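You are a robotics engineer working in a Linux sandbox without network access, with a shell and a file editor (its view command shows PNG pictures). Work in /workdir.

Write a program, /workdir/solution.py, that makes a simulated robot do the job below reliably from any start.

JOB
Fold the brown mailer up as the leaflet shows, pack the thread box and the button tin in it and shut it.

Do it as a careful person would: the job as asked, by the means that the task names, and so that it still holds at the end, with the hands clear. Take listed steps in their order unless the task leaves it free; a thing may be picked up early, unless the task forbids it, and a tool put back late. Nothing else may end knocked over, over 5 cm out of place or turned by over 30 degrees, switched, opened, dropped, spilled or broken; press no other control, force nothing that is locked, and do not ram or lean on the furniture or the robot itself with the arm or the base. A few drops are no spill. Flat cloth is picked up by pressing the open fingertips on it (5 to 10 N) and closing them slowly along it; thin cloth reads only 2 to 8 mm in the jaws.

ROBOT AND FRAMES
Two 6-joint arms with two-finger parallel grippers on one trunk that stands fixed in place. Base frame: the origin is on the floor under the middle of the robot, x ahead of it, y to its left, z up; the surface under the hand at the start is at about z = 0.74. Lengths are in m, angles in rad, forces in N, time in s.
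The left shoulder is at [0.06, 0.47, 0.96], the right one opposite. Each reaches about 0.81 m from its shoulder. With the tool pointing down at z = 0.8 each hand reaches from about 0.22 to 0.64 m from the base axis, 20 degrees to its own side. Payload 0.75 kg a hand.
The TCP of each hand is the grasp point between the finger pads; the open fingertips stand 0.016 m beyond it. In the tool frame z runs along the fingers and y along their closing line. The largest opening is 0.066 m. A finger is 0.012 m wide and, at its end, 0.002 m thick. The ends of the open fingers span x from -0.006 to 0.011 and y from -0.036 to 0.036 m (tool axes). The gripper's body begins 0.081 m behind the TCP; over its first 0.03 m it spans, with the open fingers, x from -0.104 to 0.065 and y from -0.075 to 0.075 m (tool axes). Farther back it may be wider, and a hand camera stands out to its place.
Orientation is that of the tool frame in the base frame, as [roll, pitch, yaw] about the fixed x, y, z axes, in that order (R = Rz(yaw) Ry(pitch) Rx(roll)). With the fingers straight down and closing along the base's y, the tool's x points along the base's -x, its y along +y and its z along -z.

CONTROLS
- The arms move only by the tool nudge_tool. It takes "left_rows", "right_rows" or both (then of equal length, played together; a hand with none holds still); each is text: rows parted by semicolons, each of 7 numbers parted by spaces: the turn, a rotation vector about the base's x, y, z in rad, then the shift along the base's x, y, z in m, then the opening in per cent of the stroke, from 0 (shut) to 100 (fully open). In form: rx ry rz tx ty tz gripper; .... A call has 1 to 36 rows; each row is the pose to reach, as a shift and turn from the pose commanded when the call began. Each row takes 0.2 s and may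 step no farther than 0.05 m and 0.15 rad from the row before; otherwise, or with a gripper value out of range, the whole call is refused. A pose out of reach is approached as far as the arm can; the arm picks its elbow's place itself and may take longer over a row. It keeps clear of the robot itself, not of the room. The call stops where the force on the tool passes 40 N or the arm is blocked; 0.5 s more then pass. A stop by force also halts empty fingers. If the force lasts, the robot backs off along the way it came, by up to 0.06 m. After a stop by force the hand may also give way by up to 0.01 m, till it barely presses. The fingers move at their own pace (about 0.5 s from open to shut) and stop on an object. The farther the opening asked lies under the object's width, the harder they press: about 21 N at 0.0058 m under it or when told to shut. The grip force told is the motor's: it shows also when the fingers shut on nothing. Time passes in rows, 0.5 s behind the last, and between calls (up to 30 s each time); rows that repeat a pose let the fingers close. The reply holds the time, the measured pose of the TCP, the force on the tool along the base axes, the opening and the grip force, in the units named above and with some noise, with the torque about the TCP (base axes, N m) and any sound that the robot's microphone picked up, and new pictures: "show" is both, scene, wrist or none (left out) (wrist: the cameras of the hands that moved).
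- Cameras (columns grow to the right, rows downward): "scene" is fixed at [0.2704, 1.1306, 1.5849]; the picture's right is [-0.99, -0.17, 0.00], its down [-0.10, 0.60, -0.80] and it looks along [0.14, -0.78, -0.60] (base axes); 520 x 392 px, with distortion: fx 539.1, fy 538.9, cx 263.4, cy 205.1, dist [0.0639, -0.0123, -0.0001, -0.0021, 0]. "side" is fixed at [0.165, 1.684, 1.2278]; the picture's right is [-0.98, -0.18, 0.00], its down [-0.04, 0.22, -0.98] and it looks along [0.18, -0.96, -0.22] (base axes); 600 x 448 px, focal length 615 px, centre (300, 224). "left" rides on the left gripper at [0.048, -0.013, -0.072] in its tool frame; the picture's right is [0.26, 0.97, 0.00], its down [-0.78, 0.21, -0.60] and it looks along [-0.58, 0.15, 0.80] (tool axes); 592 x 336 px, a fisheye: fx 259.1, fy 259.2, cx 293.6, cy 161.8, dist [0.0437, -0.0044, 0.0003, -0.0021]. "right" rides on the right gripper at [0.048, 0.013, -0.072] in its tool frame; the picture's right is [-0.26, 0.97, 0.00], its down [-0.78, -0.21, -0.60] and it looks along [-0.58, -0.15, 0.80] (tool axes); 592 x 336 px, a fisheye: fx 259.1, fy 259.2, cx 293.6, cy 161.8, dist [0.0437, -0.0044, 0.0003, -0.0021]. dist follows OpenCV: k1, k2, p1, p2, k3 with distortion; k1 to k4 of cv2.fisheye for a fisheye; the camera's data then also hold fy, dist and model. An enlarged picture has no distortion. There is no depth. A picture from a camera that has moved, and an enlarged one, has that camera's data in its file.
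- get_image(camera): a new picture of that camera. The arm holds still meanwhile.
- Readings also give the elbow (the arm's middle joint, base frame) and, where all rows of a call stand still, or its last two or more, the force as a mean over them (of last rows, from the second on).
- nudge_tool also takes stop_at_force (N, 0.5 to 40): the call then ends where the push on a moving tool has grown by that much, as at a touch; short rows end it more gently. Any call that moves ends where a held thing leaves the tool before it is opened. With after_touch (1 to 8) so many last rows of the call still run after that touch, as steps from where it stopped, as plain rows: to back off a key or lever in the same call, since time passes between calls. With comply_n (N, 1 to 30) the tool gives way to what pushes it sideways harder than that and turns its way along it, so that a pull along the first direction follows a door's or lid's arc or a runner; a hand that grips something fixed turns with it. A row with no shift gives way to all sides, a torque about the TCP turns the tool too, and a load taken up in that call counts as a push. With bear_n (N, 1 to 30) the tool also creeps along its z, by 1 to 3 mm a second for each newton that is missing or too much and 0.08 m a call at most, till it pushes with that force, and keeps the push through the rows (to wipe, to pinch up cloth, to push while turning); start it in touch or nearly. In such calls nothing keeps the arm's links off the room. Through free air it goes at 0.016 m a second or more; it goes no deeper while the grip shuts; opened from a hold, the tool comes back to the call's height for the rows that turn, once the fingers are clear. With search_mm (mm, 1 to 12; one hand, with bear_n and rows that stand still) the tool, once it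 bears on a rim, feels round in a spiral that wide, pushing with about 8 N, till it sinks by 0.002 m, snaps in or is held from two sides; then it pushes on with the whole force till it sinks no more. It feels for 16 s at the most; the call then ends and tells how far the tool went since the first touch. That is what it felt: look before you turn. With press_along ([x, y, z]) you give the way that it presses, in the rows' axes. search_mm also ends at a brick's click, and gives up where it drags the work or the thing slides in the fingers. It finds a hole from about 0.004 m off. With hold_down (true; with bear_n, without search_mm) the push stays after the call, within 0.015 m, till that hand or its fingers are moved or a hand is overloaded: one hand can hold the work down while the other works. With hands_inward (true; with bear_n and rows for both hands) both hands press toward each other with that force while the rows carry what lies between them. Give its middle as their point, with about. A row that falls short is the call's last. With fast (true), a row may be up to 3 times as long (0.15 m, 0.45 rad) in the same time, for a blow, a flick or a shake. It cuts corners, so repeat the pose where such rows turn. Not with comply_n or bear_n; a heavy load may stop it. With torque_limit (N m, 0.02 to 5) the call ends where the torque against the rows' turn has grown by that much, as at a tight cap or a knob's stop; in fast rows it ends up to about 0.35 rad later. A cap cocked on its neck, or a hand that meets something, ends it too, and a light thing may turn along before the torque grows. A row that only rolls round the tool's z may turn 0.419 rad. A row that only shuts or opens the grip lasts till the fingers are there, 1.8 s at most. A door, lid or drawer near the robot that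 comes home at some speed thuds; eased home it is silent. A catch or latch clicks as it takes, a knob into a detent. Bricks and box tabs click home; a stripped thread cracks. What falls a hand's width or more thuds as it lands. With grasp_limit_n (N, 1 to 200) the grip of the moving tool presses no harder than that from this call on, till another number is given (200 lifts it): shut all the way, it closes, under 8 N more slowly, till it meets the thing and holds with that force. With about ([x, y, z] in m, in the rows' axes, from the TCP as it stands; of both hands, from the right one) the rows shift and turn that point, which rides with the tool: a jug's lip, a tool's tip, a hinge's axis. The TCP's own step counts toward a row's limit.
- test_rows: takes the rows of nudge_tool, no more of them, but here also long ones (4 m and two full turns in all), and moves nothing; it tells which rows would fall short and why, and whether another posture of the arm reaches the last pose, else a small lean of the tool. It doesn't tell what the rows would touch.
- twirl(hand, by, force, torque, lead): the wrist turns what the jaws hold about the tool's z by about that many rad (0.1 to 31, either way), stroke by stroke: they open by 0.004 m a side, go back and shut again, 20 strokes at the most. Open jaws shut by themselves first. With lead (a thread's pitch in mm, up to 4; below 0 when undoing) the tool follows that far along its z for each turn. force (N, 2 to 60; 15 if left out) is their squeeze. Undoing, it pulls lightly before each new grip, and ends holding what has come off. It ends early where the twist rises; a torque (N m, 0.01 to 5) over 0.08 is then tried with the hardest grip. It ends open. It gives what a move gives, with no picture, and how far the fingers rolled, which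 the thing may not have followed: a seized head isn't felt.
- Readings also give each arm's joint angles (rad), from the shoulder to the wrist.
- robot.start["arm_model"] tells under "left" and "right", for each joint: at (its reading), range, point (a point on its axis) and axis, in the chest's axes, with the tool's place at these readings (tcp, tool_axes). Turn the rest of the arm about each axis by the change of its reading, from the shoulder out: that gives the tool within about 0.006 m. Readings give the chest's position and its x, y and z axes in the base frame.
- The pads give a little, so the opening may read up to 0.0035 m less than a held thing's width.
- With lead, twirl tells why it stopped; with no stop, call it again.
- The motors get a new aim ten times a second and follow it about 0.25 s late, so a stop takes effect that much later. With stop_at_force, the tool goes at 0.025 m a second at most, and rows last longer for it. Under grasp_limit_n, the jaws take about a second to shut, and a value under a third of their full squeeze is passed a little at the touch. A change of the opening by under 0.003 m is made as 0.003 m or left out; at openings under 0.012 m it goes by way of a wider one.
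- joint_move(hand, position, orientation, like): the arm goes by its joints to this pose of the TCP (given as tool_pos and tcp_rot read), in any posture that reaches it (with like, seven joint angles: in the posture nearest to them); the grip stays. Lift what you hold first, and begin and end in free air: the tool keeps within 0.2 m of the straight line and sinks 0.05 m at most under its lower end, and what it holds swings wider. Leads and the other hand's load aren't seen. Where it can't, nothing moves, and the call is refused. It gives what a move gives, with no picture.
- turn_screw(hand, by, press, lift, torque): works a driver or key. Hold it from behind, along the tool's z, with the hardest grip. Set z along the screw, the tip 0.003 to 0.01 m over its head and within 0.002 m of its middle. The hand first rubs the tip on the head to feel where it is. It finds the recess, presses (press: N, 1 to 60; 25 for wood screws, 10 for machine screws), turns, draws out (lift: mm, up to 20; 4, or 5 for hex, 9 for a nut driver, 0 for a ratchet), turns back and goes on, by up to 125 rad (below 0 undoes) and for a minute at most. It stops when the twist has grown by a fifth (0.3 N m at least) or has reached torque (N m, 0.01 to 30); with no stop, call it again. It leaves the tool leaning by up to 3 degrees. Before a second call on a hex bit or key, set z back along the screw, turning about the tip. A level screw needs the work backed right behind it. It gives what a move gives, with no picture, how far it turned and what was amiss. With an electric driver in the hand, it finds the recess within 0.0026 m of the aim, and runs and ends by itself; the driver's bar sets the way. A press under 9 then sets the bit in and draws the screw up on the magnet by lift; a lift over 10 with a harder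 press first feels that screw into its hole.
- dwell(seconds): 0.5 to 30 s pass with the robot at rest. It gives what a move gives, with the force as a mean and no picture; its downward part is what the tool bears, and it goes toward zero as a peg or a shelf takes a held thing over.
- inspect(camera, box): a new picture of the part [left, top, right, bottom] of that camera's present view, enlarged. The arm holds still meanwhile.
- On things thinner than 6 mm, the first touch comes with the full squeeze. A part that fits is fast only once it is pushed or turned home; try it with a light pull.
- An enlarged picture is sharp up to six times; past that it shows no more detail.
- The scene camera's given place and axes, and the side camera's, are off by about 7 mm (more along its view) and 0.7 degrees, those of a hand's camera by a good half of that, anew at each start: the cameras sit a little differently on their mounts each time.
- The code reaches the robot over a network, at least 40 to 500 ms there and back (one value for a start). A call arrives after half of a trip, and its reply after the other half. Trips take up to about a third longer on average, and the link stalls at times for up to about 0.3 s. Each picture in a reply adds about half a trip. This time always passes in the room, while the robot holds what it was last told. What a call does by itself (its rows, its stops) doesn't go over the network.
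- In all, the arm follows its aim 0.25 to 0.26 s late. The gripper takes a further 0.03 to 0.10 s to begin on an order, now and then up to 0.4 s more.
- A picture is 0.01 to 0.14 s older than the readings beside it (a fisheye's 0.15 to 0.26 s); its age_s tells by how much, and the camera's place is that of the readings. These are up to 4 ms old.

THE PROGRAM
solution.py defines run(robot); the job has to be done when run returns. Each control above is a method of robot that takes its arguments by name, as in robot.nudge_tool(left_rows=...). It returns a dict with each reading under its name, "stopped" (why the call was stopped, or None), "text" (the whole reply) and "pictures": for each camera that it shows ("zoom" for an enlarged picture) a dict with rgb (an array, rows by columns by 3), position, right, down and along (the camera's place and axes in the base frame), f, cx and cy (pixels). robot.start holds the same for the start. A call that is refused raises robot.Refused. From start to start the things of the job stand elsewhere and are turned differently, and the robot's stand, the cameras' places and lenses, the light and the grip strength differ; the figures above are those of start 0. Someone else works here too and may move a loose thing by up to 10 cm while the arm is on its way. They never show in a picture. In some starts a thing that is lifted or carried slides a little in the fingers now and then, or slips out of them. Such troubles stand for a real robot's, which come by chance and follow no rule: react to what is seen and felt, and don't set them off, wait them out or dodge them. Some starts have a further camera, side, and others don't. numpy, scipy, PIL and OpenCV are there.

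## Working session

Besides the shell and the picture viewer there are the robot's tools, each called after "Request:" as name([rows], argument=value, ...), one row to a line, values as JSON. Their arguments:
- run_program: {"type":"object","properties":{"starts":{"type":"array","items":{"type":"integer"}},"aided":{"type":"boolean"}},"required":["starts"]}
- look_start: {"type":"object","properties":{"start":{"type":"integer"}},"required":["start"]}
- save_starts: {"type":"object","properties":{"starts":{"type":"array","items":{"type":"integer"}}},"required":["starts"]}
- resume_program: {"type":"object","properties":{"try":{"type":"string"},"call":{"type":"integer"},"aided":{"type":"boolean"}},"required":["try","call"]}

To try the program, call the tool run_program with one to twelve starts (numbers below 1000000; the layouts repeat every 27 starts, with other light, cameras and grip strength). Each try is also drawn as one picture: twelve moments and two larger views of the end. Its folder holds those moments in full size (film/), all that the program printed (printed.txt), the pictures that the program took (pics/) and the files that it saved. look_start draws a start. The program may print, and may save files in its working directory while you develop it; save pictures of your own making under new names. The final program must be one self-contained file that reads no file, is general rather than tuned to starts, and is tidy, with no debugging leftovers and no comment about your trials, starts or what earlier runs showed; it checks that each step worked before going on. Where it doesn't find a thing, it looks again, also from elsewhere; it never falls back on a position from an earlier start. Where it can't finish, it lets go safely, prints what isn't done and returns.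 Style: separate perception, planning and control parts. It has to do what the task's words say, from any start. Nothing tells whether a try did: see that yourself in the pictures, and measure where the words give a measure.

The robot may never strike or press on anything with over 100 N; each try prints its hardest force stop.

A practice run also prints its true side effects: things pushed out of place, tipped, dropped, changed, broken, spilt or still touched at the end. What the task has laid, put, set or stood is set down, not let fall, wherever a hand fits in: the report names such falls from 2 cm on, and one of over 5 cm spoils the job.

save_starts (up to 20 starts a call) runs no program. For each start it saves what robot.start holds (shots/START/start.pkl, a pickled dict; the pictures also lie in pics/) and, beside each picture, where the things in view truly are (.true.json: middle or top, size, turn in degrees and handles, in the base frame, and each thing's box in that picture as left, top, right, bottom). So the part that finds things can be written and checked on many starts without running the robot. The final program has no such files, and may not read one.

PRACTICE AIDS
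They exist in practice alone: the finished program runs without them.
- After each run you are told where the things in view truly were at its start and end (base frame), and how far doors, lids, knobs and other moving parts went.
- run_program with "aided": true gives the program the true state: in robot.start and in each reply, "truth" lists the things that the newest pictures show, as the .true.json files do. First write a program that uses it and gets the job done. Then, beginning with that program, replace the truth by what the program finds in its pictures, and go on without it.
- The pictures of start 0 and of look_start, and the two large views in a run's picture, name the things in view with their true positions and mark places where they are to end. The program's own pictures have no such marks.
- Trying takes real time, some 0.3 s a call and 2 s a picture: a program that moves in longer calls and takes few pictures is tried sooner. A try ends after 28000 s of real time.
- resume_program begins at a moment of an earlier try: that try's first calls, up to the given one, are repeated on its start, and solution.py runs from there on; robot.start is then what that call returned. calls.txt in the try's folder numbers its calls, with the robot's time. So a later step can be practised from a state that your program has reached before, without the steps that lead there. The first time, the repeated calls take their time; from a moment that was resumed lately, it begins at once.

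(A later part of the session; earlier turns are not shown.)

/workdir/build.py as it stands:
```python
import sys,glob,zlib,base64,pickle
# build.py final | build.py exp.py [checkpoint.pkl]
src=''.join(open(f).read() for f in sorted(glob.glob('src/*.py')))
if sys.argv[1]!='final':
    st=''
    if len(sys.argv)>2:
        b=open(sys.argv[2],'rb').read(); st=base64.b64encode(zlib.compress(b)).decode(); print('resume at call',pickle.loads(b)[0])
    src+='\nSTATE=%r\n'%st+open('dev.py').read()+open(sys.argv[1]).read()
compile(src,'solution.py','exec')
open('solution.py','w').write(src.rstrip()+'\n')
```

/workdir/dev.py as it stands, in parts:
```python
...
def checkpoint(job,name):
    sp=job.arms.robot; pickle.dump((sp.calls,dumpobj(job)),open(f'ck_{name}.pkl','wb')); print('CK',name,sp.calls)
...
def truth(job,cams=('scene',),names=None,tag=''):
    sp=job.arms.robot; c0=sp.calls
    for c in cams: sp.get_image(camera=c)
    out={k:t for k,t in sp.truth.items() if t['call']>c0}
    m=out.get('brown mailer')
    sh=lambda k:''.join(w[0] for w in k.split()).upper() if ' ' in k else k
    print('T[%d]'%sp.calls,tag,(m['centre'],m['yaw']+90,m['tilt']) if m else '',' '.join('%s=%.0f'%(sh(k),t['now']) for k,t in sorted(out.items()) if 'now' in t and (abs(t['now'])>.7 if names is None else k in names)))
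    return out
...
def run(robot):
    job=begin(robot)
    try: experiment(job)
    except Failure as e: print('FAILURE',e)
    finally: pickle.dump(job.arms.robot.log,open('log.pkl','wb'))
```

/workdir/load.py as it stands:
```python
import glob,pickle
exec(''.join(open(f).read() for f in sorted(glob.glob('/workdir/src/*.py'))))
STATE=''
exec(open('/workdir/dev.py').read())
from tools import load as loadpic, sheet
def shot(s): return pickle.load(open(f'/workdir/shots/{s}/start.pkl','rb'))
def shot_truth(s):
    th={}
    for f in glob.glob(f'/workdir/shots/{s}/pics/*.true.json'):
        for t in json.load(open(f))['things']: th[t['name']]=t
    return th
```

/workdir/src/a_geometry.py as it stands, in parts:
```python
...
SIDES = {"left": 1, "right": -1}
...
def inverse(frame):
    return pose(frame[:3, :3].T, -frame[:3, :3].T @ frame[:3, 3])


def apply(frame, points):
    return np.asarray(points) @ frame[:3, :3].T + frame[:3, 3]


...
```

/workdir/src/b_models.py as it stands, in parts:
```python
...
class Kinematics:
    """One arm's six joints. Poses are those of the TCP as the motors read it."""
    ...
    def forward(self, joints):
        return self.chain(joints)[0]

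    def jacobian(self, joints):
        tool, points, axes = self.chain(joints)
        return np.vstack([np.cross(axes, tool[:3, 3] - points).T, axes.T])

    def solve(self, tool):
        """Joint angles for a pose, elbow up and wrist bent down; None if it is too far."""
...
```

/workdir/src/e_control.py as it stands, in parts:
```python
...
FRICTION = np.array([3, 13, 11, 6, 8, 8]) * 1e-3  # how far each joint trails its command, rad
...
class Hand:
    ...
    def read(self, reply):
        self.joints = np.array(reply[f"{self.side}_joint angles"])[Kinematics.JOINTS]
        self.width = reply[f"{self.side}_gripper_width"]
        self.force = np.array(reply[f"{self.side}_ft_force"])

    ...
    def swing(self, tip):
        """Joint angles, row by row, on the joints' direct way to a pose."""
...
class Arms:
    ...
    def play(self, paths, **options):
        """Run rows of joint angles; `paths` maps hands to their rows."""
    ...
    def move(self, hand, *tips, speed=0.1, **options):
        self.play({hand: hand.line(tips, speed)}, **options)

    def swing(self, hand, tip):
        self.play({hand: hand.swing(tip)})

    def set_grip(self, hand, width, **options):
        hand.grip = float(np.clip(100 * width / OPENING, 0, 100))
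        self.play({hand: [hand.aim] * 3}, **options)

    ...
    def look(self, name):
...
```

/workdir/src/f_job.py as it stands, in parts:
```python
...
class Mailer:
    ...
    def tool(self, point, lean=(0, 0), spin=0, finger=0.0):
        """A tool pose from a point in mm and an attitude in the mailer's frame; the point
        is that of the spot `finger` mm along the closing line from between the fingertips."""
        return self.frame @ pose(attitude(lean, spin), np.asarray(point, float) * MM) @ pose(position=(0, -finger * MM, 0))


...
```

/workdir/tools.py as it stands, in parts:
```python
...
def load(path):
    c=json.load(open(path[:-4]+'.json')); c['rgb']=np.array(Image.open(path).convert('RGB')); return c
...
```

```bash
cd /workdir && cat > t.py <<'E'
from load import *
import os
rows=[]
K={s:Kinematics(shot(20),s) for s in SIDES}
for run in ('007_start20','008_start20','009_start20','010_start20','011_start20','012_start20'):
  if not os.path.exists(f'runs/{run}/log.pkl'): continue
  log=pickle.load(open(f'runs/{run}/log.pkl','rb'))
  for s in ('left','right'):
    for e in log:
        if 'hands' not in e or f'{s}_joint angles' not in e['r'] or 'out of reach' in e['r']['text'] or e['r']['stopped']: continue
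        h=e['hands'][s]; q=np.array(e['r'][f'{s}_joint angles'])[Kinematics.JOINTS]; c=K[s].solve(h['cmd'])
        J=K[s].jacobian(q); w=np.r_[e['r'][f'{s}_ft_force'],e['r'][f'{s}_torque']]
        rows.append((s,q,c-q,J.T@w,K[s].crook))
np.set_printoptions(precision=2)
for s in ('left','right'):
  r=[x for x in rows if x[0]==s]; q=np.array([x[1] for x in r]); d=np.array([x[2] for x in r])*1000; t=np.array([x[3] for x in r]); cr=r[0][4]
  up,fo=np.sin(q[:,1]+cr),np.sin(q[:,1]+q[:,2])
  print(s,len(r))
  for j in range(6):
    X=np.c_[t[:,j],np.ones(len(r))] if j not in(1,2) else np.c_[t[:,j],up,fo,np.ones(len(r))]
    p,*_=np.linalg.lstsq(X,d[:,j],rcond=None); res=d[:,j]-X@p
    print(j,p,'kp',1000/p[0],'rms',res.std(),'spread',d[:,j].std())
E
python3 t.py; python3 - <<'E'
import pickle
log=pickle.load(open('/workdir/runs/012_start20/log.pkl','rb'))
print(log[-1]['r']['text']); print(log[-4]['r']['text'])
E
```

```text
left 68
0 [-8.74 -0.38] kp -114.38985937335218 rms 3.706339662831654 spread 5.281115161110586
1 [ -5.79  -7.13 -20.75  10.35] kp -172.86060714653235 rms 10.041010994749072 spread 13.74105497289248
2 [ -3.24   4.16 -21.84  11.71] kp -308.82149394052334 rms 3.982317591417298 spread 7.043043351730101
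3 [-3.36 -2.74] kp -297.9656620548058 rms 5.80550780204953 spread 5.841557649400036
4 [-2.7  -7.84] kp -370.3860650979214 rms 8.257756937615687 spread 8.829292346655592
5 [-64.51   4.73] kp -15.500416034852151 rms 6.437000886315485 spread 8.102208940688767
right 68
0 [-0.52 -0.88] kp -1932.0733999019074 rms 1.7486451815678419 spread 1.7666603366379905
1 [ -3.14   8.28   6.66 -22.29] kp -318.8112785265818 rms 4.6236074599661094 spread 13.232824568692319
2 [ -2.33  -7.85 -24.93  17.83] kp -428.26718226365614 rms 2.4792237005972115 spread 5.854540064770404
3 [-18.86   2.4 ] kp -53.03046908552492 rms 3.3919981297608834 spread 6.24725988122919
4 [ 0.39 -5.08] kp 2595.331998185987 rms 3.376478924071234 spread 3.40432280218501
5 [ 6.29 -4.13] kp 158.98312389410663 rms 4.484718520616778 spread 4.494551840353261
t: 121.6
left_tool_pos: [0.2681, 0.125, 0.7676]
left_tcp_rot: [2.916, -0.028, 1.592]
left_ft_force: [-0.7, 1.3, 1.4]
left_torque: [-0.11, -0.07, -0.08]
left_gripper_width: 0.0
left_grip_force: 26.4
left_joint angles: [1.134, 0.504, 0.0, 1.95, -0.363, 0.654, -0.133]
left_elbow: [0.143, 0.2911, 1.1941]
left hand out of reach, approached as far as the arm can: row 1 (row 1: the arm would meet the robot's body; short by 0.005 m and 0.017 rad)
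right_tool_pos: [0.3701, -0.0307, 0.762]
right_tcp_rot: [-3.098, 0.543, -1.457]
right_ft_force: [-2.6, -3.8, 15.6]
right_torque: [-0.12, 0.3, 0.18]
right_gripper_width: 0.04
right_grip_force: 0.3
right_joint angles: [0.82, 0.733, 0.0, 1.613, 0.801, 0.532, -1.501]
right_elbow: [0.2269, -0.2912, 1.143]
left joints allow a turn about the tool's z of: [0.0, 0.0]
chest position: [-0.0003, -0.0001, 0.9599]
chest axes: [[1.0, 0.0, 0.0002], [0.0, 1.0, 0.0001], [-0.0002, -0.0001, 1.0]]
t: 119.5
left_tool_pos: [0.2681, 0.1249, 0.7678]
left_tcp_rot: [2.916, -0.026, 1.592]
left_ft_force: [-1.3, 1.4, 1.6]
left_mean force: [-0.7, 1.45, 1.92]
left_torque: [-0.12, -0.06, -0.09]
left_gripper_width: 0.0
left_grip_force: 25.6
left_joint angles: [1.136, 0.503, 0.0, 1.95, -0.363, 0.654, -0.133]
left_elbow: [0.143, 0.2911, 1.1941]
right_tool_pos: [0.3701, -0.0307, 0.762]
right_tcp_rot: [-3.098, 0.543, -1.457]
right_ft_force: [-2.5, -4.4, 15.8]
right_mean force: [-2.45, -3.98, 15.57]
right_torque: [-0.16, 0.3, 0.21]
right_gripper_width: 0.04
right_grip_force: 0.0
right_joint angles: [0.82, 0.733, 0.0, 1.613, 0.801, 0.532, -1.501]
right_elbow: [0.2269, -0.2912, 1.143]
left joints allow a turn about the tool's z of: [0.0, 0.0]
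chest position: [-0.0003, -0.0001, 0.9599]
chest axes: [[1.0, 0.0, 0.0002], [0.0, 1.0, 0.0001], [-0.0002, -0.0001, 1.0]]
```

```bash
cd /workdir && cat >> t.py <<'E'
import matplotlib; matplotlib.use('Agg'); import matplotlib.pyplot as P
f,ax=P.subplots(2,6,figsize=(18,6))
for i,s in enumerate(('left','right')):
  r=[x for x in rows if x[0]==s]; d=np.array([x[2] for x in r])*1000; t=np.array([x[3] for x in r])
  for j in range(6): ax[i,j].plot(t[:,j],d[:,j],'.')
P.tight_layout(); P.savefig('v/a.png',dpi=80)
E
python3 t.py >/dev/null
```

```text
Traceback (most recent call last):
  File "/workdir/t.py", line 23, in <module>
    import matplotlib; matplotlib.use('Agg'); import matplotlib.pyplot as P
    ^^^^^^^^^^^^^^^^^
ModuleNotFoundError: No module named 'matplotlib'
```

View /workdir/v/a.png

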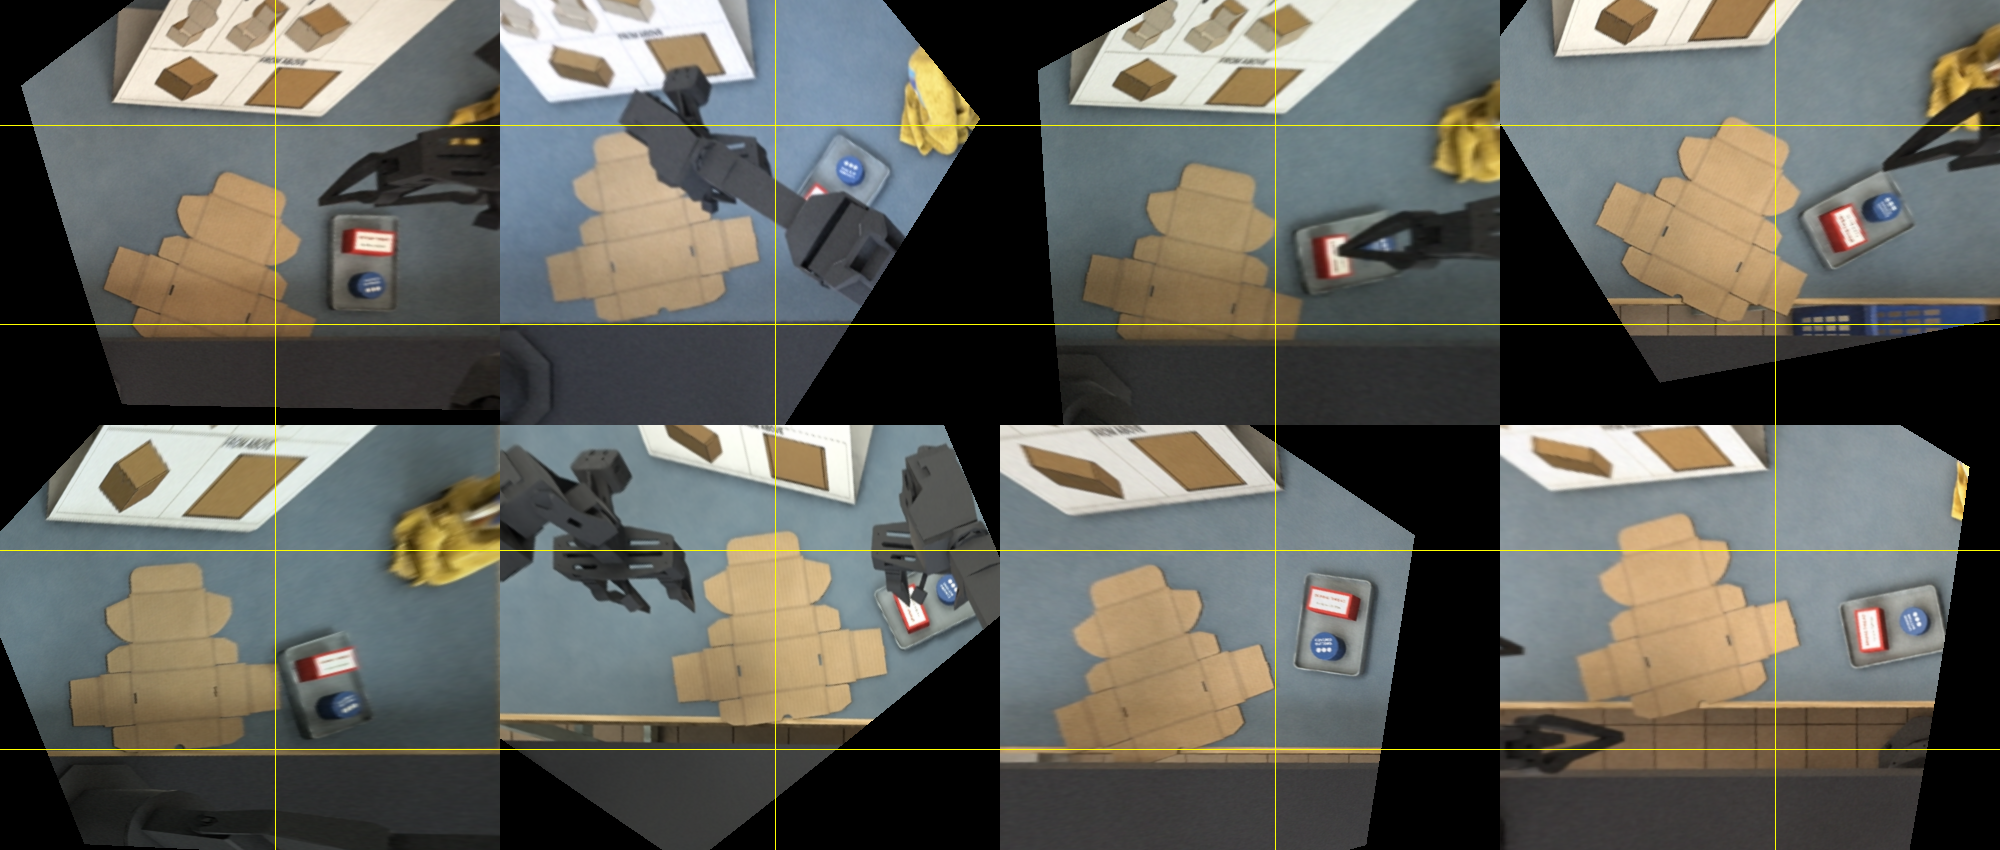

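```bash
cd /workdir && cat > t.py <<'E'
from load import *
K={s:Kinematics(shot(20),s) for s in SIDES}
np.set_printoptions(precision=2)
for run in ('011_start20','012_start20'):
  log=pickle.load(open(f'runs/{run}/log.pkl','rb'))
  for s in ('left',):
    for e in log:
        if 'hands' not in e or f'{s}_joint angles' not in e['r']: continue
        h=e['hands'][s]; q=np.array(e['r'][f'{s}_joint angles'])[Kinematics.JOINTS]; c=K[s].solve(h['cmd'])
        J=K[s].jacobian(q); w=np.r_[e['r'][f'{s}_ft_force'],e['r'][f'{s}_torque']]
        f=K[s].forward(q); tp=np.array(e['r'][f'{s}_tool_pos'])
        print(e['call'],np.round((c-q)*1000),-J.T@w,(f[:3,3]-tp)*1000)
E
python3 t.py
```

```text
30 [  1.  -2. -17.  -4.  -7.   7.] [ 0.47 -0.92 -3.32  0.02 -2.13 -0.05] [0.02 0.03 0.03]
31 [ -1.  14.  -1.  -1. -16.  -1.] [-0.21  6.76  1.37 -0.06 -1.84 -0.06] [-0.08 -0.14  0.57]
32 [-26.   6. -13.  -9.  -4. -21.] [-2.02  3.21 -1.96 -0.9  -2.58 -0.24] [-0.21 -0.47  0.08]
33 [ -1. -33. -13.  -2.   1.   0.] [ 0.32 -2.74 -0.51  0.06  0.75 -0.02] [ 0.01  0.03 -0.16]
34 [ -0. -34. -10.  -2.  -3.   1.] [-0.04 -2.56 -1.26  0.06  0.3   0.04] [ 0.17 -0.19  0.2 ]
37 [  2. -30.   6.  -2.  -9.   1.] [-0.12  0.26  3.19  0.08  1.85  0.01] [-0.31  0.25 -0.67]
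38 [  2. -28.   4.  -2.  -7.   3.] [-0.52 -0.    3.05 -0.1   1.85  0.01] [-0.09  0.16 -0.2 ]
39 [  2. -26.   2.  -2.  -7.   3.] [0.28 0.04 2.41 0.28 1.46 0.04] [-0.09  0.02 -0.23]
40 [  2. -25.   2.  -2.  -7.   3.] [ 0.13 -0.64  1.58  0.15  1.22  0.01] [ 0.15 -0.15 -0.04]
41 [  5.  -3.  -5. -12.  -7.   8.] [ 0.32  0.83 -0.66 -0.04 -0.8  -0.07] [-0.02 -0.28  0.21]
42 [  1.  12.  -4.  -4. -17.  17.] [ 0.17  6.26  0.31 -0.18 -1.86  0.08] [-0.19 -0.35 -0.08]
44 [-33.   3. -18. -11. -28.  37.] [-1.69  3.11 -6.3  -0.78 -4.68  0.47] [-0.02 -0.19  0.08]
47 [ -2. -32.  -5.  -7.  -2.   3.] [-0.44 -2.47 -1.1  -0.24  0.26 -0.  ] [-0.2  -0.22  0.23]
49 [ -4. -31.  -6.  -2.  -0.   1.] [-0.09 -2.4  -1.11 -0.11  0.22 -0.  ] [-0.25 -0.04 -0.12]
51 [ -2. -27. -10.  -1.   3.   3.] [-0.59 -2.12 -0.37 -0.1   0.6   0.07] [ 0.27 -0.49  0.45]
53 [ -2. -30. -13.  -3.   4.   2.] [-0.39 -2.24 -1.13 -0.12  0.19  0.05] [-0.13 -0.21 -0.28]
56 [  2. -31.  10.  -5. -13.   0.] [-0.55 -0.9   2.32 -0.13  1.63 -0.05] [-0.05 -0.1  -0.2 ]
58 [  0. -29.   8.  -3. -13.  -2.] [ 0.01 -0.75  1.52 -0.01  1.07 -0.05] [-0.41 -0.39 -0.29]
44 [  2. -32.   4.  -6.   5.   4.] [ 0.11 -1.    2.18  0.12  1.68 -0.07] [0.35 0.37 0.13]
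45 [  0.  -3.   4.  -5. -10.   6.] [-0.06  1.18  0.51  0.04 -0.14 -0.01] [-0.37 -0.29  0.15]
46 [  0.   5.   5.  -9. -17.  11.] [ 0.17  0.8   0.11  0.07 -0.28 -0.01] [-0.37 -0.39  0.35]
47 [  0.   8.   5. -11. -22.  13.] [ 0.17  0.84 -0.03  0.09 -0.34  0.02] [-0.43 -0.15 -0.35]
48 [  0.  10.   5. -12. -24.  15.] [ 0.18  0.88  0.08  0.03 -0.3  -0.02] [-0.43 -0.15 -0.25]
49 [  0.  11.   5. -13. -27.  16.] [-0.03  1.    0.12 -0.03 -0.35 -0.03] [-0.09 -0.31 -0.25]
50 [  0.  13.   5. -14. -27.  18.] [ 0.17  1.07 -0.15 -0.04 -0.58 -0.06] [-0.   -0.33  0.05]
51 [  0.  11.   5. -14. -25.  17.] [ 0.26  0.72 -0.19  0.01 -0.5  -0.02] [ 0.06 -0.39  0.3 ]
52 [  0.  14.   3. -15. -27.  19.] [-0.14  1.04 -0.08 -0.15 -0.49 -0.08] [-0.3   0.38 -0.01]
54 [  0.  12.   3. -15. -22.  21.] [ 0.13  0.63 -0.27  0.17 -0.26  0.12] [-0.51  0.04 -0.3 ]
55 [  0.  12.   3. -15. -22.  21.] [-0.24  0.45 -0.13  0.04 -0.07  0.07] [-0.41 -0.06 -0.2 ]
56 [  0.  12.   3. -15. -23.  21.] [ 0.03  0.68 -0.32  0.08 -0.27  0.06] [-0.44  0.04 -0.1 ]
57 [  0.  12.   3. -15. -23.  21.] [-0.25  0.43 -0.31 -0.01 -0.17  0.06] [-0.44 -0.06 -0.  ]
60 [ 58. -26.  36. -26. -32.  89.] [-0.05  0.41 -0.21  0.05 -0.14  0.05] [ 0.17  0.43 -0.21]
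```

```bash
cd /workdir
cat > exp.py <<'E'
def arc(a,r,u=76,v0=84.8): return (u,v0+r*np.cos(np.radians(a)),r*np.sin(np.radians(a)))
def experiment(job):
    A=job.arms; L,R=A.left,A.right; M=job.mailer
    lean=(0,15)
    T=lambda p,f=33.3:M.tool(p,lean,0,f)
    def fp(tag=''): print('  F',tag,apply(inverse(M.frame)@L.tip,[0,L.width/2+.0003,0])*1000,inverse(M.frame)[:3,:3]@L.force,'w %.1f g %.1f'%(L.width*1000,A.reply['left_grip_force']))
    A.move(L,M.tool((-100,40,60),(0,0),-90),speed=.05)
    A.swing(L,T((76,140,60)))
    A.move(L,T((76,140,12)),speed=.05); fp()
    for z in (5,3,1,0,-1,-2):
        A.move(L,T((76,140,z)),speed=.02); fp(z)
    truth(job,('side',))
    L.grip=0
    for k in range(3):
        A.play({L:[L.aim]*1},grasp_limit_n=2); fp('close'); 
    truth(job,('side','left'))
    f=L.width*500+.3
    checkpoint(job,'edge')
    for a in (3,6,10,15,20,30,45):
        A.move(L,T(arc(a,47),f),speed=.02); fp(a); truth(job,('side',))
    A.look('left')
E
python3 build.py exp.py runs/011_start20/ck_held.pkl
```

```text
resume at call 43
```

Request:
resume_program(try="011_start20", call=43, aided=true)

```text
start 20: the program ran to its end; ended at 140 s after 30 calls; force stops 0; side effects: parcel right side is still touched; picture: runs/013_start20/film.png
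truly, at the start (base frame, m): brown mailer middle [0.335, 0.095, 0.741], turned -80.0 degrees; thread box middle [0.421, -0.202, 0.753], turned 24.0 degrees; brown mailer inside top [0.339, 0.095, 0.743], turned -80.0 degrees; button tin middle [0.461, -0.277, 0.752], turned 38.0 degrees; brown mailer back wall middle [0.415, 0.109, 0.741], turned to -0.0 degrees (shut 90.0, open 0.0); brown mailer front wall middle [0.256, 0.08, 0.741], turned to -0.0 degrees (shut 90.0, open 0.0); brown mailer left outer wall middle [0.314, 0.211, 0.741], turned to -0.0 degrees (shut 90.0, open 0.0); brown mailer right outer wall middle [0.356, -0.022, 0.741], turned to -0.0 degrees (shut 90.0, open 0.0); brown mailer left back ear middle [0.394, 0.214, 0.741], turned to 0.0 degrees (shut 90.0, open 0.0); brown mailer left front ear middle [0.238, 0.186, 0.741], turned to -0.0 degrees (shut 90.0, open 0.0); brown mailer right back ear middle [0.432, 0.003, 0.741], turned to 0.0 degrees (shut 90.0, open 0.0); brown mailer right front ear middle [0.276, -0.025, 0.741], turned to -0.0 degrees (shut 90.0, open 0.0); brown mailer left wall top middle [0.308, 0.243, 0.741], turned to -0.0 degrees (shut 90.0, open 0.0); brown mailer right wall top middle [0.362, -0.054, 0.741], turned to -0.0 degrees (shut 90.0, open 0.0); brown mailer lid middle [0.493, 0.123, 0.741], turned to -0.0 degrees (shut 90.0, open 0.0); brown mailer left inner wall middle [0.303, 0.275, 0.741], turned to -0.0 degrees (shut 90.0, open 0.0)
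truly, at the end (base frame, m): brown mailer middle [0.366, 0.097, 0.742], turned -87.0 degrees; thread box middle [0.421, -0.202, 0.753], turned 24.0 degrees; brown mailer inside top [0.37, 0.097, 0.743], turned -87.0 degrees; button tin middle [0.461, -0.277, 0.752], turned 38.0 degrees; brown mailer right outer wall middle [0.372, -0.021, 0.741], turned to -0.0 degrees (shut 90.0, open 0.0); brown mailer right wall top middle [0.374, -0.054, 0.741], turned to 0.2 degrees (shut 90.0, open 0.0); brown mailer left back ear middle [0.439, 0.208, 0.742], turned to 1.0 degrees (shut 90.0, open 0.0); brown mailer right inner wall middle [0.376, -0.086, 0.742], turned to -0.0 degrees (shut 90.0, open 0.0); brown mailer right front ear middle [0.292, -0.015, 0.742], turned to 0.0 degrees (shut 90.0, open 0.0); brown mailer right back ear middle [0.451, -0.006, 0.742], turned to 0.0 degrees (shut 90.0, open 0.0); brown mailer left outer wall middle [0.359, 0.214, 0.742], turned to -0.0 degrees (shut 90.0, open 0.0); brown mailer left wall top middle [0.357, 0.247, 0.741], turned to 0.0 degrees (shut 90.0, open 0.0); brown mailer left lid wing middle [0.521, 0.204, 0.742], turned to 0.0 degrees (shut 90.0, open 0.0); brown mailer left inner wall middle [0.356, 0.279, 0.741], turned to 0.0 degrees (shut 90.0, open 0.0); brown mailer back wall middle [0.447, 0.101, 0.742], turned to 0.0 degrees (shut 90.0, open 0.0); brown mailer lid middle [0.526, 0.106, 0.742], turned to 0.0 degrees (shut 90.0, open 0.0)
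truly, parts that move: brown mailer back wall turns from 90 (shut) to 0 (open) degrees: -0 at the start, -0 to -0 on the way, 0 at the end; brown mailer front wall turns from 90 (shut) to 0 (open) degrees: -0 at the start, -0 to -0 on the way, 0 at the end; brown mailer left outer wall turns from 90 (shut) to 0 (open) degrees: -0 at the start, -0 to -0 on the way, -0 at the end; brown mailer right outer wall turns from 90 (shut) to 0 (open) degrees: -0 at the start, -0 to -0 on the way, -0 at the end; brown mailer left back ear turns from 90 (shut) to 0 (open) degrees: 0 at the start, 0 to 1 on the way, 1 at the end; brown mailer left front ear turns from 90 (shut) to 0 (open) degrees: -0 at the start, -0 to -0 on the way, 0 at the end; brown mailer right back ear turns from 90 (shut) to 0 (open) degrees: 0 at the start, 0 to 0 on the way, 0 at the end; brown mailer right front ear turns from 90 (shut) to 0 (open) degrees: -0 at the start, -0 to -0 on the way, 0 at the end
  F  [ 74.8 140.4  10.1] [ 0.5 -1.2  3.9] w 66.0 g 0.0
  F 5 [ 74.5 141.6   2.5] [ 1.5 -0.9  3.9] w 66.0 g 0.2
  F 3 [ 74.  141.9   1.1] [ 0.3 -0.7  3.4] w 66.0 g 0.0
  F 1 [ 72.9 142.9  -2.4] [-0.4 -0.1  3.2] w 66.0 g 0.2
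  F 0 [ 72.7 142.7  -2.8] [-0.1  0.6  6.2] w 66.0 g 0.0
  F -1 [ 72.7 142.7  -2.8] [-2.1  2.3  6.9] w 66.0 g 0.1
  F -2 [ 73.1 143.1  -2.7] [-4.   3.3 12.2] w 66.0 g 0.1
T[53]  ([0.363, 0.097, 0.742], 4.0, 0) 
  F close [ 78.5 131.9  -1.9] [-1.7  4.4  2.4] w 27.4 g 2.0
  F close [ 78.5 131.9  -1.9] [-0.4  5.1  2.2] w 27.4 g 1.2
  F close [ 78.1 132.1  -2.8] [-1.1  4.3  2.6] w 27.4 g 1.4
T[58]  ([0.365, 0.097, 0.741], 4.0, 0) 
CK edge 58
  F 3 [ 75.5 128.8   1.6] [ 4.5 -2.7 -6.2] w 8.7 g 0.1
T[60]  ([0.366, 0.097, 0.742], 3.0, 0) LBE=1
  F 6 [ 71.7 121.1   4.3] [ 5.9 -3.9 -7.2] w 0.0 g 25.7
T[62]  ([0.366, 0.097, 0.742], 3.0, 0) LBE=1
  F 10 [ 70.4 123.7   6.5] [-0.1  0.4 -6.5] w 0.0 g 25.1
T[64]  ([0.366, 0.097, 0.742], 3.0, 0) LBE=1
  F 15 [ 73.  120.4  12.5] [-0.4  0.8 -6.6] w 0.0 g 25.9
T[66]  ([0.366, 0.097, 0.742], 3.0, 0) LBE=1
  F 20 [ 74.6 117.   17.7] [-0.  -0.6 -5.8] w 0.0 g 26.0
T[68]  ([0.366, 0.097, 0.742], 3.0, 0) LBE=1
  F 30 [ 75.9 113.3  25.6] [ 0.3  0.2 -6.2] w 0.0 g 25.7
T[70]  ([0.366, 0.097, 0.742], 3.0, 0) LBE=1
  F 45 [ 74.9 105.5  35.3] [-0.5 -0.1 -6.1] w 0.0 g 25.8
T[72]  ([0.366, 0.097, 0.742], 3.0, 0) LBE=1
```

```bash
cd /workdir && cat > exp.py <<'E'
def experiment(job):
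    A=job.arms; L,R=A.left,A.right; M=job.mailer
    def fp(tag=''): print('  F',tag,apply(inverse(M.frame)@L.tip,[0,L.width/2+.0003,0])*1000,inverse(M.frame)[:3,:3]@L.force,'w %.1f g %.1f'%(L.width*1000,A.reply['left_grip_force']),end=' ')
    A.move(L,M.tool((-100,40,60),(0,0),-90),speed=.05)
    for (u,v,le,lim) in ((0,211+5,6,6),(76,132+5,6,6)):
        if u==0: u=-25
        T=lambda p,f=33.3:M.tool(p,(0,le),0,f)
        A.swing(L,T((u,v,60))); A.set_grip(L,.066)
        A.move(L,T((u,v,12)),speed=.05)
        A.move(L,T((u,v,-1.5)),speed=.02); fp('down'); print()
        L.grip=0
        A.play({L:[L.aim]*1},grasp_limit_n=lim); fp('close'); truth(job,('side',))
        for k in range(5):
            L.heading[:]=L.heading*0
            FRICTION[:]=0
            A.move(L,T((u,v,2+2*k)),speed=.005); fp(k); truth(job,('side',))
            if L.width<.003: break
        A.look('left')
        FRICTION[:]=np.array([3, 13, 11, 6, 8, 8]) * 1e-3
        A.move(L,T((u,v+10,30)),speed=.05); truth(job,('side',))
E
python3 build.py exp.py runs/011_start20/ck_held.pkl
```

```text
resume at call 43
```

Request:
resume_program(try="011_start20", call=43, aided=true)

```text
start 20: the program ran to its end; ended at 159 s after 39 calls; force stops 0; side effects: parcel right side is still touched; picture: runs/014_start20/film.png
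truly, at the start (base frame, m): brown mailer middle [0.335, 0.095, 0.741], turned -80.0 degrees; thread box middle [0.421, -0.202, 0.753], turned 24.0 degrees; brown mailer inside top [0.339, 0.095, 0.743], turned -80.0 degrees; button tin middle [0.461, -0.277, 0.752], turned 38.0 degrees; brown mailer back wall middle [0.415, 0.109, 0.741], turned to -0.0 degrees (shut 90.0, open 0.0); brown mailer front wall middle [0.256, 0.08, 0.741], turned to -0.0 degrees (shut 90.0, open 0.0); brown mailer left outer wall middle [0.314, 0.211, 0.741], turned to -0.0 degrees (shut 90.0, open 0.0); brown mailer right outer wall middle [0.356, -0.022, 0.741], turned to -0.0 degrees (shut 90.0, open 0.0); brown mailer left back ear middle [0.394, 0.214, 0.741], turned to 0.0 degrees (shut 90.0, open 0.0); brown mailer left front ear middle [0.238, 0.186, 0.741], turned to -0.0 degrees (shut 90.0, open 0.0); brown mailer right back ear middle [0.432, 0.003, 0.741], turned to 0.0 degrees (shut 90.0, open 0.0); brown mailer right front ear middle [0.276, -0.025, 0.741], turned to -0.0 degrees (shut 90.0, open 0.0); brown mailer left wall top middle [0.308, 0.243, 0.741], turned to -0.0 degrees (shut 90.0, open 0.0); brown mailer right wall top middle [0.362, -0.054, 0.741], turned to -0.0 degrees (shut 90.0, open 0.0); brown mailer lid middle [0.493, 0.123, 0.741], turned to -0.0 degrees (shut 90.0, open 0.0); brown mailer left inner wall middle [0.303, 0.275, 0.741], turned to -0.0 degrees (shut 90.0, open 0.0)
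truly, at the end (base frame, m): brown mailer middle [0.374, 0.094, 0.742], turned -90.0 degrees; thread box middle [0.421, -0.202, 0.753], turned 24.0 degrees; brown mailer inside top [0.378, 0.094, 0.743], turned -90.0 degrees; button tin middle [0.461, -0.277, 0.752], turned 38.0 degrees; brown mailer right outer wall middle [0.374, -0.024, 0.741], turned to -0.0 degrees (shut 90.0, open 0.0); brown mailer right wall top middle [0.374, -0.057, 0.741], turned to 0.3 degrees (shut 90.0, open 0.0); brown mailer left back ear middle [0.453, 0.202, 0.742], turned to 0.2 degrees (shut 90.0, open 0.0); brown mailer right inner wall middle [0.375, -0.089, 0.742], turned to -0.0 degrees (shut 90.0, open 0.0); brown mailer left outer wall middle [0.374, 0.212, 0.742], turned to -0.0 degrees (shut 90.0, open 0.0); brown mailer left wall top middle [0.374, 0.245, 0.742], turned to 0.2 degrees (shut 90.0, open 0.0); brown mailer right front ear middle [0.295, -0.013, 0.742], turned to 0.0 degrees (shut 90.0, open 0.0); brown mailer right back ear middle [0.454, -0.013, 0.742], turned to 0.0 degrees (shut 90.0, open 0.0); brown mailer left inner wall middle [0.374, 0.277, 0.742], turned to 0.4 degrees (shut 90.0, open 0.0); brown mailer left lid wing middle [0.534, 0.193, 0.742], turned to 0.0 degrees (shut 90.0, open 0.0); brown mailer back wall middle [0.455, 0.095, 0.742], turned to 0.0 degrees (shut 90.0, open 0.0); brown mailer left front ear middle [0.294, 0.201, 0.742], turned to 0.0 degrees (shut 90.0, open 0.0)
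truly, parts that move: brown mailer back wall turns from 90 (shut) to 0 (open) degrees: -0 at the start, -0 to -0 on the way, 0 at the end; brown mailer front wall turns from 90 (shut) to 0 (open) degrees: -0 at the start, -0 to -0 on the way, 0 at the end; brown mailer left outer wall turns from 90 (shut) to 0 (open) degrees: -0 at the start, -0.1 to 1.5 on the way, -0 at the end; brown mailer right outer wall turns from 90 (shut) to 0 (open) degrees: -0 at the start, -0 to -0 on the way, -0 at the end; brown mailer left back ear turns from 90 (shut) to 0 (open) degrees: 0 at the start, 0 to 2.9 on the way, 0.2 at the end; brown mailer left front ear turns from 90 (shut) to 0 (open) degrees: -0 at the start, -0 to -0 on the way, 0 at the end; brown mailer right back ear turns from 90 (shut) to 0 (open) degrees: 0 at the start, 0 to 0 on the way, 0 at the end; brown mailer right front ear turns from 90 (shut) to 0 (open) degrees: -0 at the start, -0 to -0 on the way, 0 at the end
  F down [-28.  218.2  -2.7] [-0.2  0.5 13.1] w 66.0 g 0.1 
  F close [-27.2 216.9  -2.7] [-2.7  7.5 14.8] w 45.9 g 3.9 T[50]  ([0.363, 0.097, 0.742], 4.0, 0) 
  F 0 [-26.6 212.   -1.6] [ 3.1  3.7 -4.2] w 38.4 g 3.7 T[52]  ([0.364, 0.097, 0.742], 4.0, 0) 
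  F 1 [-25.8 212.3  -0.8] [ 4.3  5.  -6.8] w 33.8 g 3.6 T[54]  ([0.364, 0.097, 0.742], 4.0, 0) 
  F 2 [-25.4 211.9   1.5] [ 3.4  5.9 -8.2] w 33.4 g 4.1 T[56]  ([0.364, 0.097, 0.742], 4.0, 0) LOW=1
  F 3 [-25.8 212.1   3. ] [ 2.8  4.8 -8. ] w 33.4 g 3.4 T[58]  ([0.364, 0.097, 0.742], 4.0, 0) LOW=2 LWT=1
  F 4 [-25.7 211.6   4.7] [ 2.6  7.2 -7.6] w 30.9 g 4.7 T[60]  ([0.364, 0.096, 0.742], 4.0, 0) LIW=1 LOW=2 LWT=2
T[63]  ([0.364, 0.096, 0.742], 4.0, 0) 
  F down [ 74.  136.4  -2.6] [-0.2  0.8  7.6] w 65.8 g 0.3 
  F close [ 76.7 132.   -3.2] [ 0.3  5.  12.3] w 30.7 g 4.8 T[69]  ([0.365, 0.096, 0.742], 4.0, 0) 
  F 0 [ 80.4 131.1  -1.7] [ 2.2  5.4 -2. ] w 23.4 g 4.4 T[71]  ([0.367, 0.096, 0.741], 3.0, 0) LBE=2
  F 1 [ 81.7 129.9  -0.6] [ 6.   2.9 -3.7] w 19.3 g 5.9 T[73]  ([0.368, 0.096, 0.741], 2.0, 0) LBE=2
  F 2 [ 81.1 130.2  -0.6] [ 3.7  4.  -6. ] w 19.1 g 4.0 T[75]  ([0.368, 0.096, 0.742], 2.0, 0) LBE=3
  F 3 [ 81.2 126.8   0.6] [ 5.2  2.7 -6.5] w 6.0 g 2.8 T[77]  ([0.374, 0.094, 0.742], 0.0, 0) 
  F 4 [ 70.4 107.6   4.1] [-0.3  0.5 -7.1] w 0.0 g 6.3 T[79]  ([0.374, 0.094, 0.742], 0.0, 0) 
T[82]  ([0.374, 0.094, 0.742], 0.0, 0)
```

```bash
cd /workdir
cat > exp.py <<'E'
def experiment(job):
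    A=job.arms; L,R=A.left,A.right; M=job.mailer
    def fp(tag=''): print('  F',tag,apply(inverse(M.frame)@L.tip,[[0,L.width/2+.0003,0],[0,-L.width/2-.0003,0]]).ravel()*1000,inverse(M.frame)[:3,:3]@L.force,'w %.1f g %.1f'%(L.width*1000,A.reply['left_grip_force']),end=' ')
    A.move(L,M.tool((-100,40,60),(0,0),-90),speed=.05)
    u=76
    T=lambda p,le,f=-33.3:M.tool(p,(0,le),0,f)
    A.swing(L,T((u,72,60),3)); 
    A.move(L,T((u,72,12),3),speed=.05)
    A.move(L,T((u,72,-1.5),3),speed=.02); fp('down'); print()
    L.grip=0
    A.play({L:[L.aim]*1},grasp_limit_n=8); fp('close'); truth(job,('side',))
    f=-L.width*500-.3; v=72+33.3+f
    for a in (4,8,12,16,20,25,30):
        A.move(L,T((u,v,-2),3-a,f),speed=.01); fp(a); truth(job,('side',))
        if L.width<.003: break
    A.look('left'); A.look('side')
    A.set_grip(L,.066); truth(job,('side',))
    A.move(L,T((u,v,60),0),speed=.05); truth(job,('side',))
    A.robot.dwell(seconds=10); truth(job,('side',))
E
python3 build.py exp.py runs/011_start20/ck_held.pkl
```

```text
resume at call 43
```

Request:
resume_program(try="011_start20", call=43, aided=true)

```text
start 20: the program ran to its end; ended at 152 s after 28 calls; force stops 0; side effects: parcel right side is still touched; picture: runs/015_start20/film.png
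truly, at the start (base frame, m): brown mailer middle [0.335, 0.095, 0.741], turned -80.0 degrees; thread box middle [0.421, -0.202, 0.753], turned 24.0 degrees; brown mailer inside top [0.339, 0.095, 0.743], turned -80.0 degrees; button tin middle [0.461, -0.277, 0.752], turned 38.0 degrees; brown mailer back wall middle [0.415, 0.109, 0.741], turned to -0.0 degrees (shut 90.0, open 0.0); brown mailer front wall middle [0.256, 0.08, 0.741], turned to -0.0 degrees (shut 90.0, open 0.0); brown mailer left outer wall middle [0.314, 0.211, 0.741], turned to -0.0 degrees (shut 90.0, open 0.0); brown mailer right outer wall middle [0.356, -0.022, 0.741], turned to -0.0 degrees (shut 90.0, open 0.0); brown mailer left back ear middle [0.394, 0.214, 0.741], turned to 0.0 degrees (shut 90.0, open 0.0); brown mailer left front ear middle [0.238, 0.186, 0.741], turned to -0.0 degrees (shut 90.0, open 0.0); brown mailer right back ear middle [0.432, 0.003, 0.741], turned to 0.0 degrees (shut 90.0, open 0.0); brown mailer right front ear middle [0.276, -0.025, 0.741], turned to -0.0 degrees (shut 90.0, open 0.0); brown mailer left wall top middle [0.308, 0.243, 0.741], turned to -0.0 degrees (shut 90.0, open 0.0); brown mailer right wall top middle [0.362, -0.054, 0.741], turned to -0.0 degrees (shut 90.0, open 0.0); brown mailer lid middle [0.493, 0.123, 0.741], turned to -0.0 degrees (shut 90.0, open 0.0); brown mailer left inner wall middle [0.303, 0.275, 0.741], turned to -0.0 degrees (shut 90.0, open 0.0)
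truly, at the end (base frame, m): brown mailer middle [0.365, 0.097, 0.742], turned -87.0 degrees; thread box middle [0.421, -0.202, 0.753], turned 24.0 degrees; brown mailer inside top [0.369, 0.097, 0.743], turned -87.0 degrees; button tin middle [0.461, -0.277, 0.752], turned 38.0 degrees; brown mailer right outer wall middle [0.372, -0.021, 0.741], turned to -0.0 degrees (shut 90.0, open 0.0); brown mailer right wall top middle [0.374, -0.054, 0.741], turned to 0.2 degrees (shut 90.0, open 0.0); brown mailer right inner wall middle [0.376, -0.086, 0.742], turned to -0.0 degrees (shut 90.0, open 0.0); brown mailer left back ear middle [0.439, 0.208, 0.746], turned to 12.2 degrees (shut 90.0, open 0.0); brown mailer right front ear middle [0.292, -0.015, 0.742], turned to 0.0 degrees (shut 90.0, open 0.0); brown mailer right back ear middle [0.451, -0.006, 0.742], turned to 0.0 degrees (shut 90.0, open 0.0); brown mailer left outer wall middle [0.359, 0.215, 0.742], turned to 0.0 degrees (shut 90.0, open 0.0); brown mailer left wall top middle [0.357, 0.247, 0.742], turned to 0.0 degrees (shut 90.0, open 0.0); brown mailer left lid wing middle [0.52, 0.204, 0.742], turned to 0.1 degrees (shut 90.0, open 0.0); brown mailer left inner wall middle [0.355, 0.279, 0.742], turned to 0.0 degrees (shut 90.0, open 0.0); brown mailer back wall middle [0.446, 0.101, 0.741], turned to -0.0 degrees (shut 90.0, open 0.0); brown mailer front wall middle [0.285, 0.092, 0.742], turned to 0.0 degrees (shut 90.0, open 0.0)
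truly, parts that move: brown mailer back wall turns from 90 (shut) to 0 (open) degrees: -0 at the start, -0 to -0 on the way, -0 at the end; brown mailer front wall turns from 90 (shut) to 0 (open) degrees: -0 at the start, -0 to -0 on the way, 0 at the end; brown mailer left outer wall turns from 90 (shut) to 0 (open) degrees: -0 at the start, -0 to -0 on the way, 0 at the end; brown mailer right outer wall turns from 90 (shut) to 0 (open) degrees: -0 at the start, -0 to -0 on the way, -0 at the end; brown mailer left back ear turns from 90 (shut) to 0 (open) degrees: 0 at the start, 0 to 31.5 on the way, 12.2 at the end; brown mailer left front ear turns from 90 (shut) to 0 (open) degrees: -0 at the start, -0 to -0 on the way, 0 at the end; brown mailer right back ear turns from 90 (shut) to 0 (open) degrees: 0 at the start, 0 to 0 on the way, 0 at the end; brown mailer right front ear turns from 90 (shut) to 0 (open) degrees: -0 at the start, -0 to -0 on the way, 0 at the end
  F down [ 74.2 139.8  -3.3  74.4  73.3   0.2] [-2.8  2.5 12.3] w 66.0 g 0.2 
  F close [ 75.5 133.8  -3.4  76.   82.9  -0.6] [-1.8  2.2 13.6] w 50.3 g 5.9 T[49]  ([0.363, 0.097, 0.741], 4.0, 0) 
  F 4 [ 77.7 133.5   1.1  78.   86.3  -0.2] [-8.8 10.5  8.2] w 46.6 g 5.0 T[51]  ([0.364, 0.097, 0.741], 4.0, 0) LBE=5
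  F 8 [ 78.  133.    4.   78.4  87.2  -0.4] [-8.9  9.1  8.1] w 45.4 g 6.1 T[53]  ([0.365, 0.097, 0.741], 4.0, 0) LBE=9
  F 12 [ 78.6 131.8   7.7  79.   86.7   0.2] [-10.2  11.3   9.4] w 45.1 g 5.4 T[55]  ([0.365, 0.097, 0.741], 4.0, 0) LBE=13
  F 16 [ 78.5 131.4  11.3  78.9  88.4   1. ] [-9.7 10.4  7.8] w 43.7 g 5.2 T[57]  ([0.365, 0.097, 0.741], 4.0, 0) LBE=17
  F 20 [ 79.1 130.6  14.3  79.5  89.9   1.4] [-9.2 10.5  6.9] w 42.1 g 5.7 T[59]  ([0.365, 0.097, 0.741], 4.0, 0) LBE=21
  F 25 [ 79.  128.4  18.6  79.3  89.    2.4] [-9.3 12.   7.2] w 42.0 g 5.3 T[61]  ([0.365, 0.097, 0.741], 3.0, 0) LBE=26
  F 30 [ 79.1 126.3  22.4  79.4  90.2   3.4] [-4.5  7.8  6.5] w 40.2 g 5.3 T[63]  ([0.365, 0.097, 0.741], 3.0, 0) LBE=32
T[67]  ([0.365, 0.097, 0.741], 3.0, 0) LBE=12
T[69]  ([0.365, 0.097, 0.741], 3.0, 0) LBE=12
T[71]  ([0.365, 0.097, 0.742], 3.0, 0) LBE=12
```

```bash
cd /workdir
python3 - <<'E'
s=open('/workdir/dev.py').read()
s=s.replace("    finally: pickle","    finally: checkpoint(job,'end'); pickle")
open('/workdir/dev.py','w').write(s)
E
cat > exp.py <<'E'
def experiment(job):
    A=job.arms; L,R=A.left,A.right; M=job.mailer
    def fp(tag=''): print('  F',tag,apply(inverse(M.frame)@L.tip,[[0,L.width/2+.0003,0]]).ravel()*1000,inverse(M.frame)[:3,:3]@L.force,'w %.1f g %.1f'%(L.width*1000,A.reply['left_grip_force']),end=' ')
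    A.move(L,M.tool((-100,40,60),(0,0),-90),speed=.05)
    u=76
    T=lambda p,le,f=-33.3:M.tool(p,(0,le),0,f)
    A.swing(L,T((u,72,60),3)); 
    A.move(L,T((u,72,12),3),speed=.05)
    A.move(L,T((u,72,-1.5),3),speed=.02)
    L.grip=0
    A.play({L:[L.aim]*1},grasp_limit_n=8)
    f=-L.width*500-.3; v=72+33.3+f
    A.move(L,T((u,v,-2),3-40,f),speed=.02); fp(40); truth(job,('side',))
    A.set_grip(L,.066,grasp_limit_n=200); truth(job,('side',))
    A.move(L,T((u,v,60),0),speed=.05)
    def arc(a,r=36): 
        a=np.radians(a); return T((u,84.8+r*np.cos(a)+1.5*np.sin(a),r*np.sin(a)-1.5*np.cos(a)),20,33.3)
    A.move(L,T((u,145,50),20,33.3),T((u,140,4),20,33.3),T((u,128,5),20,33.3),speed=.04); fp(); truth(job,('side',))
    last=20
    for a in (60,90,105,120,135):
        A.move(L,*[arc(x) for x in np.arange(last,a+1,5)],speed=.03); fp(a); truth(job,('side',))
        last=a-45
        A.move(L,*[arc(x) for x in np.arange(a,last-1,-15)],speed=.05); fp('back'); truth(job,('side',))
    A.look('left')
E
python3 build.py exp.py runs/011_start20/ck_held.pkl; pip list 2>/dev/null | head -40; nproc
```

```text
resume at call 43
2
```

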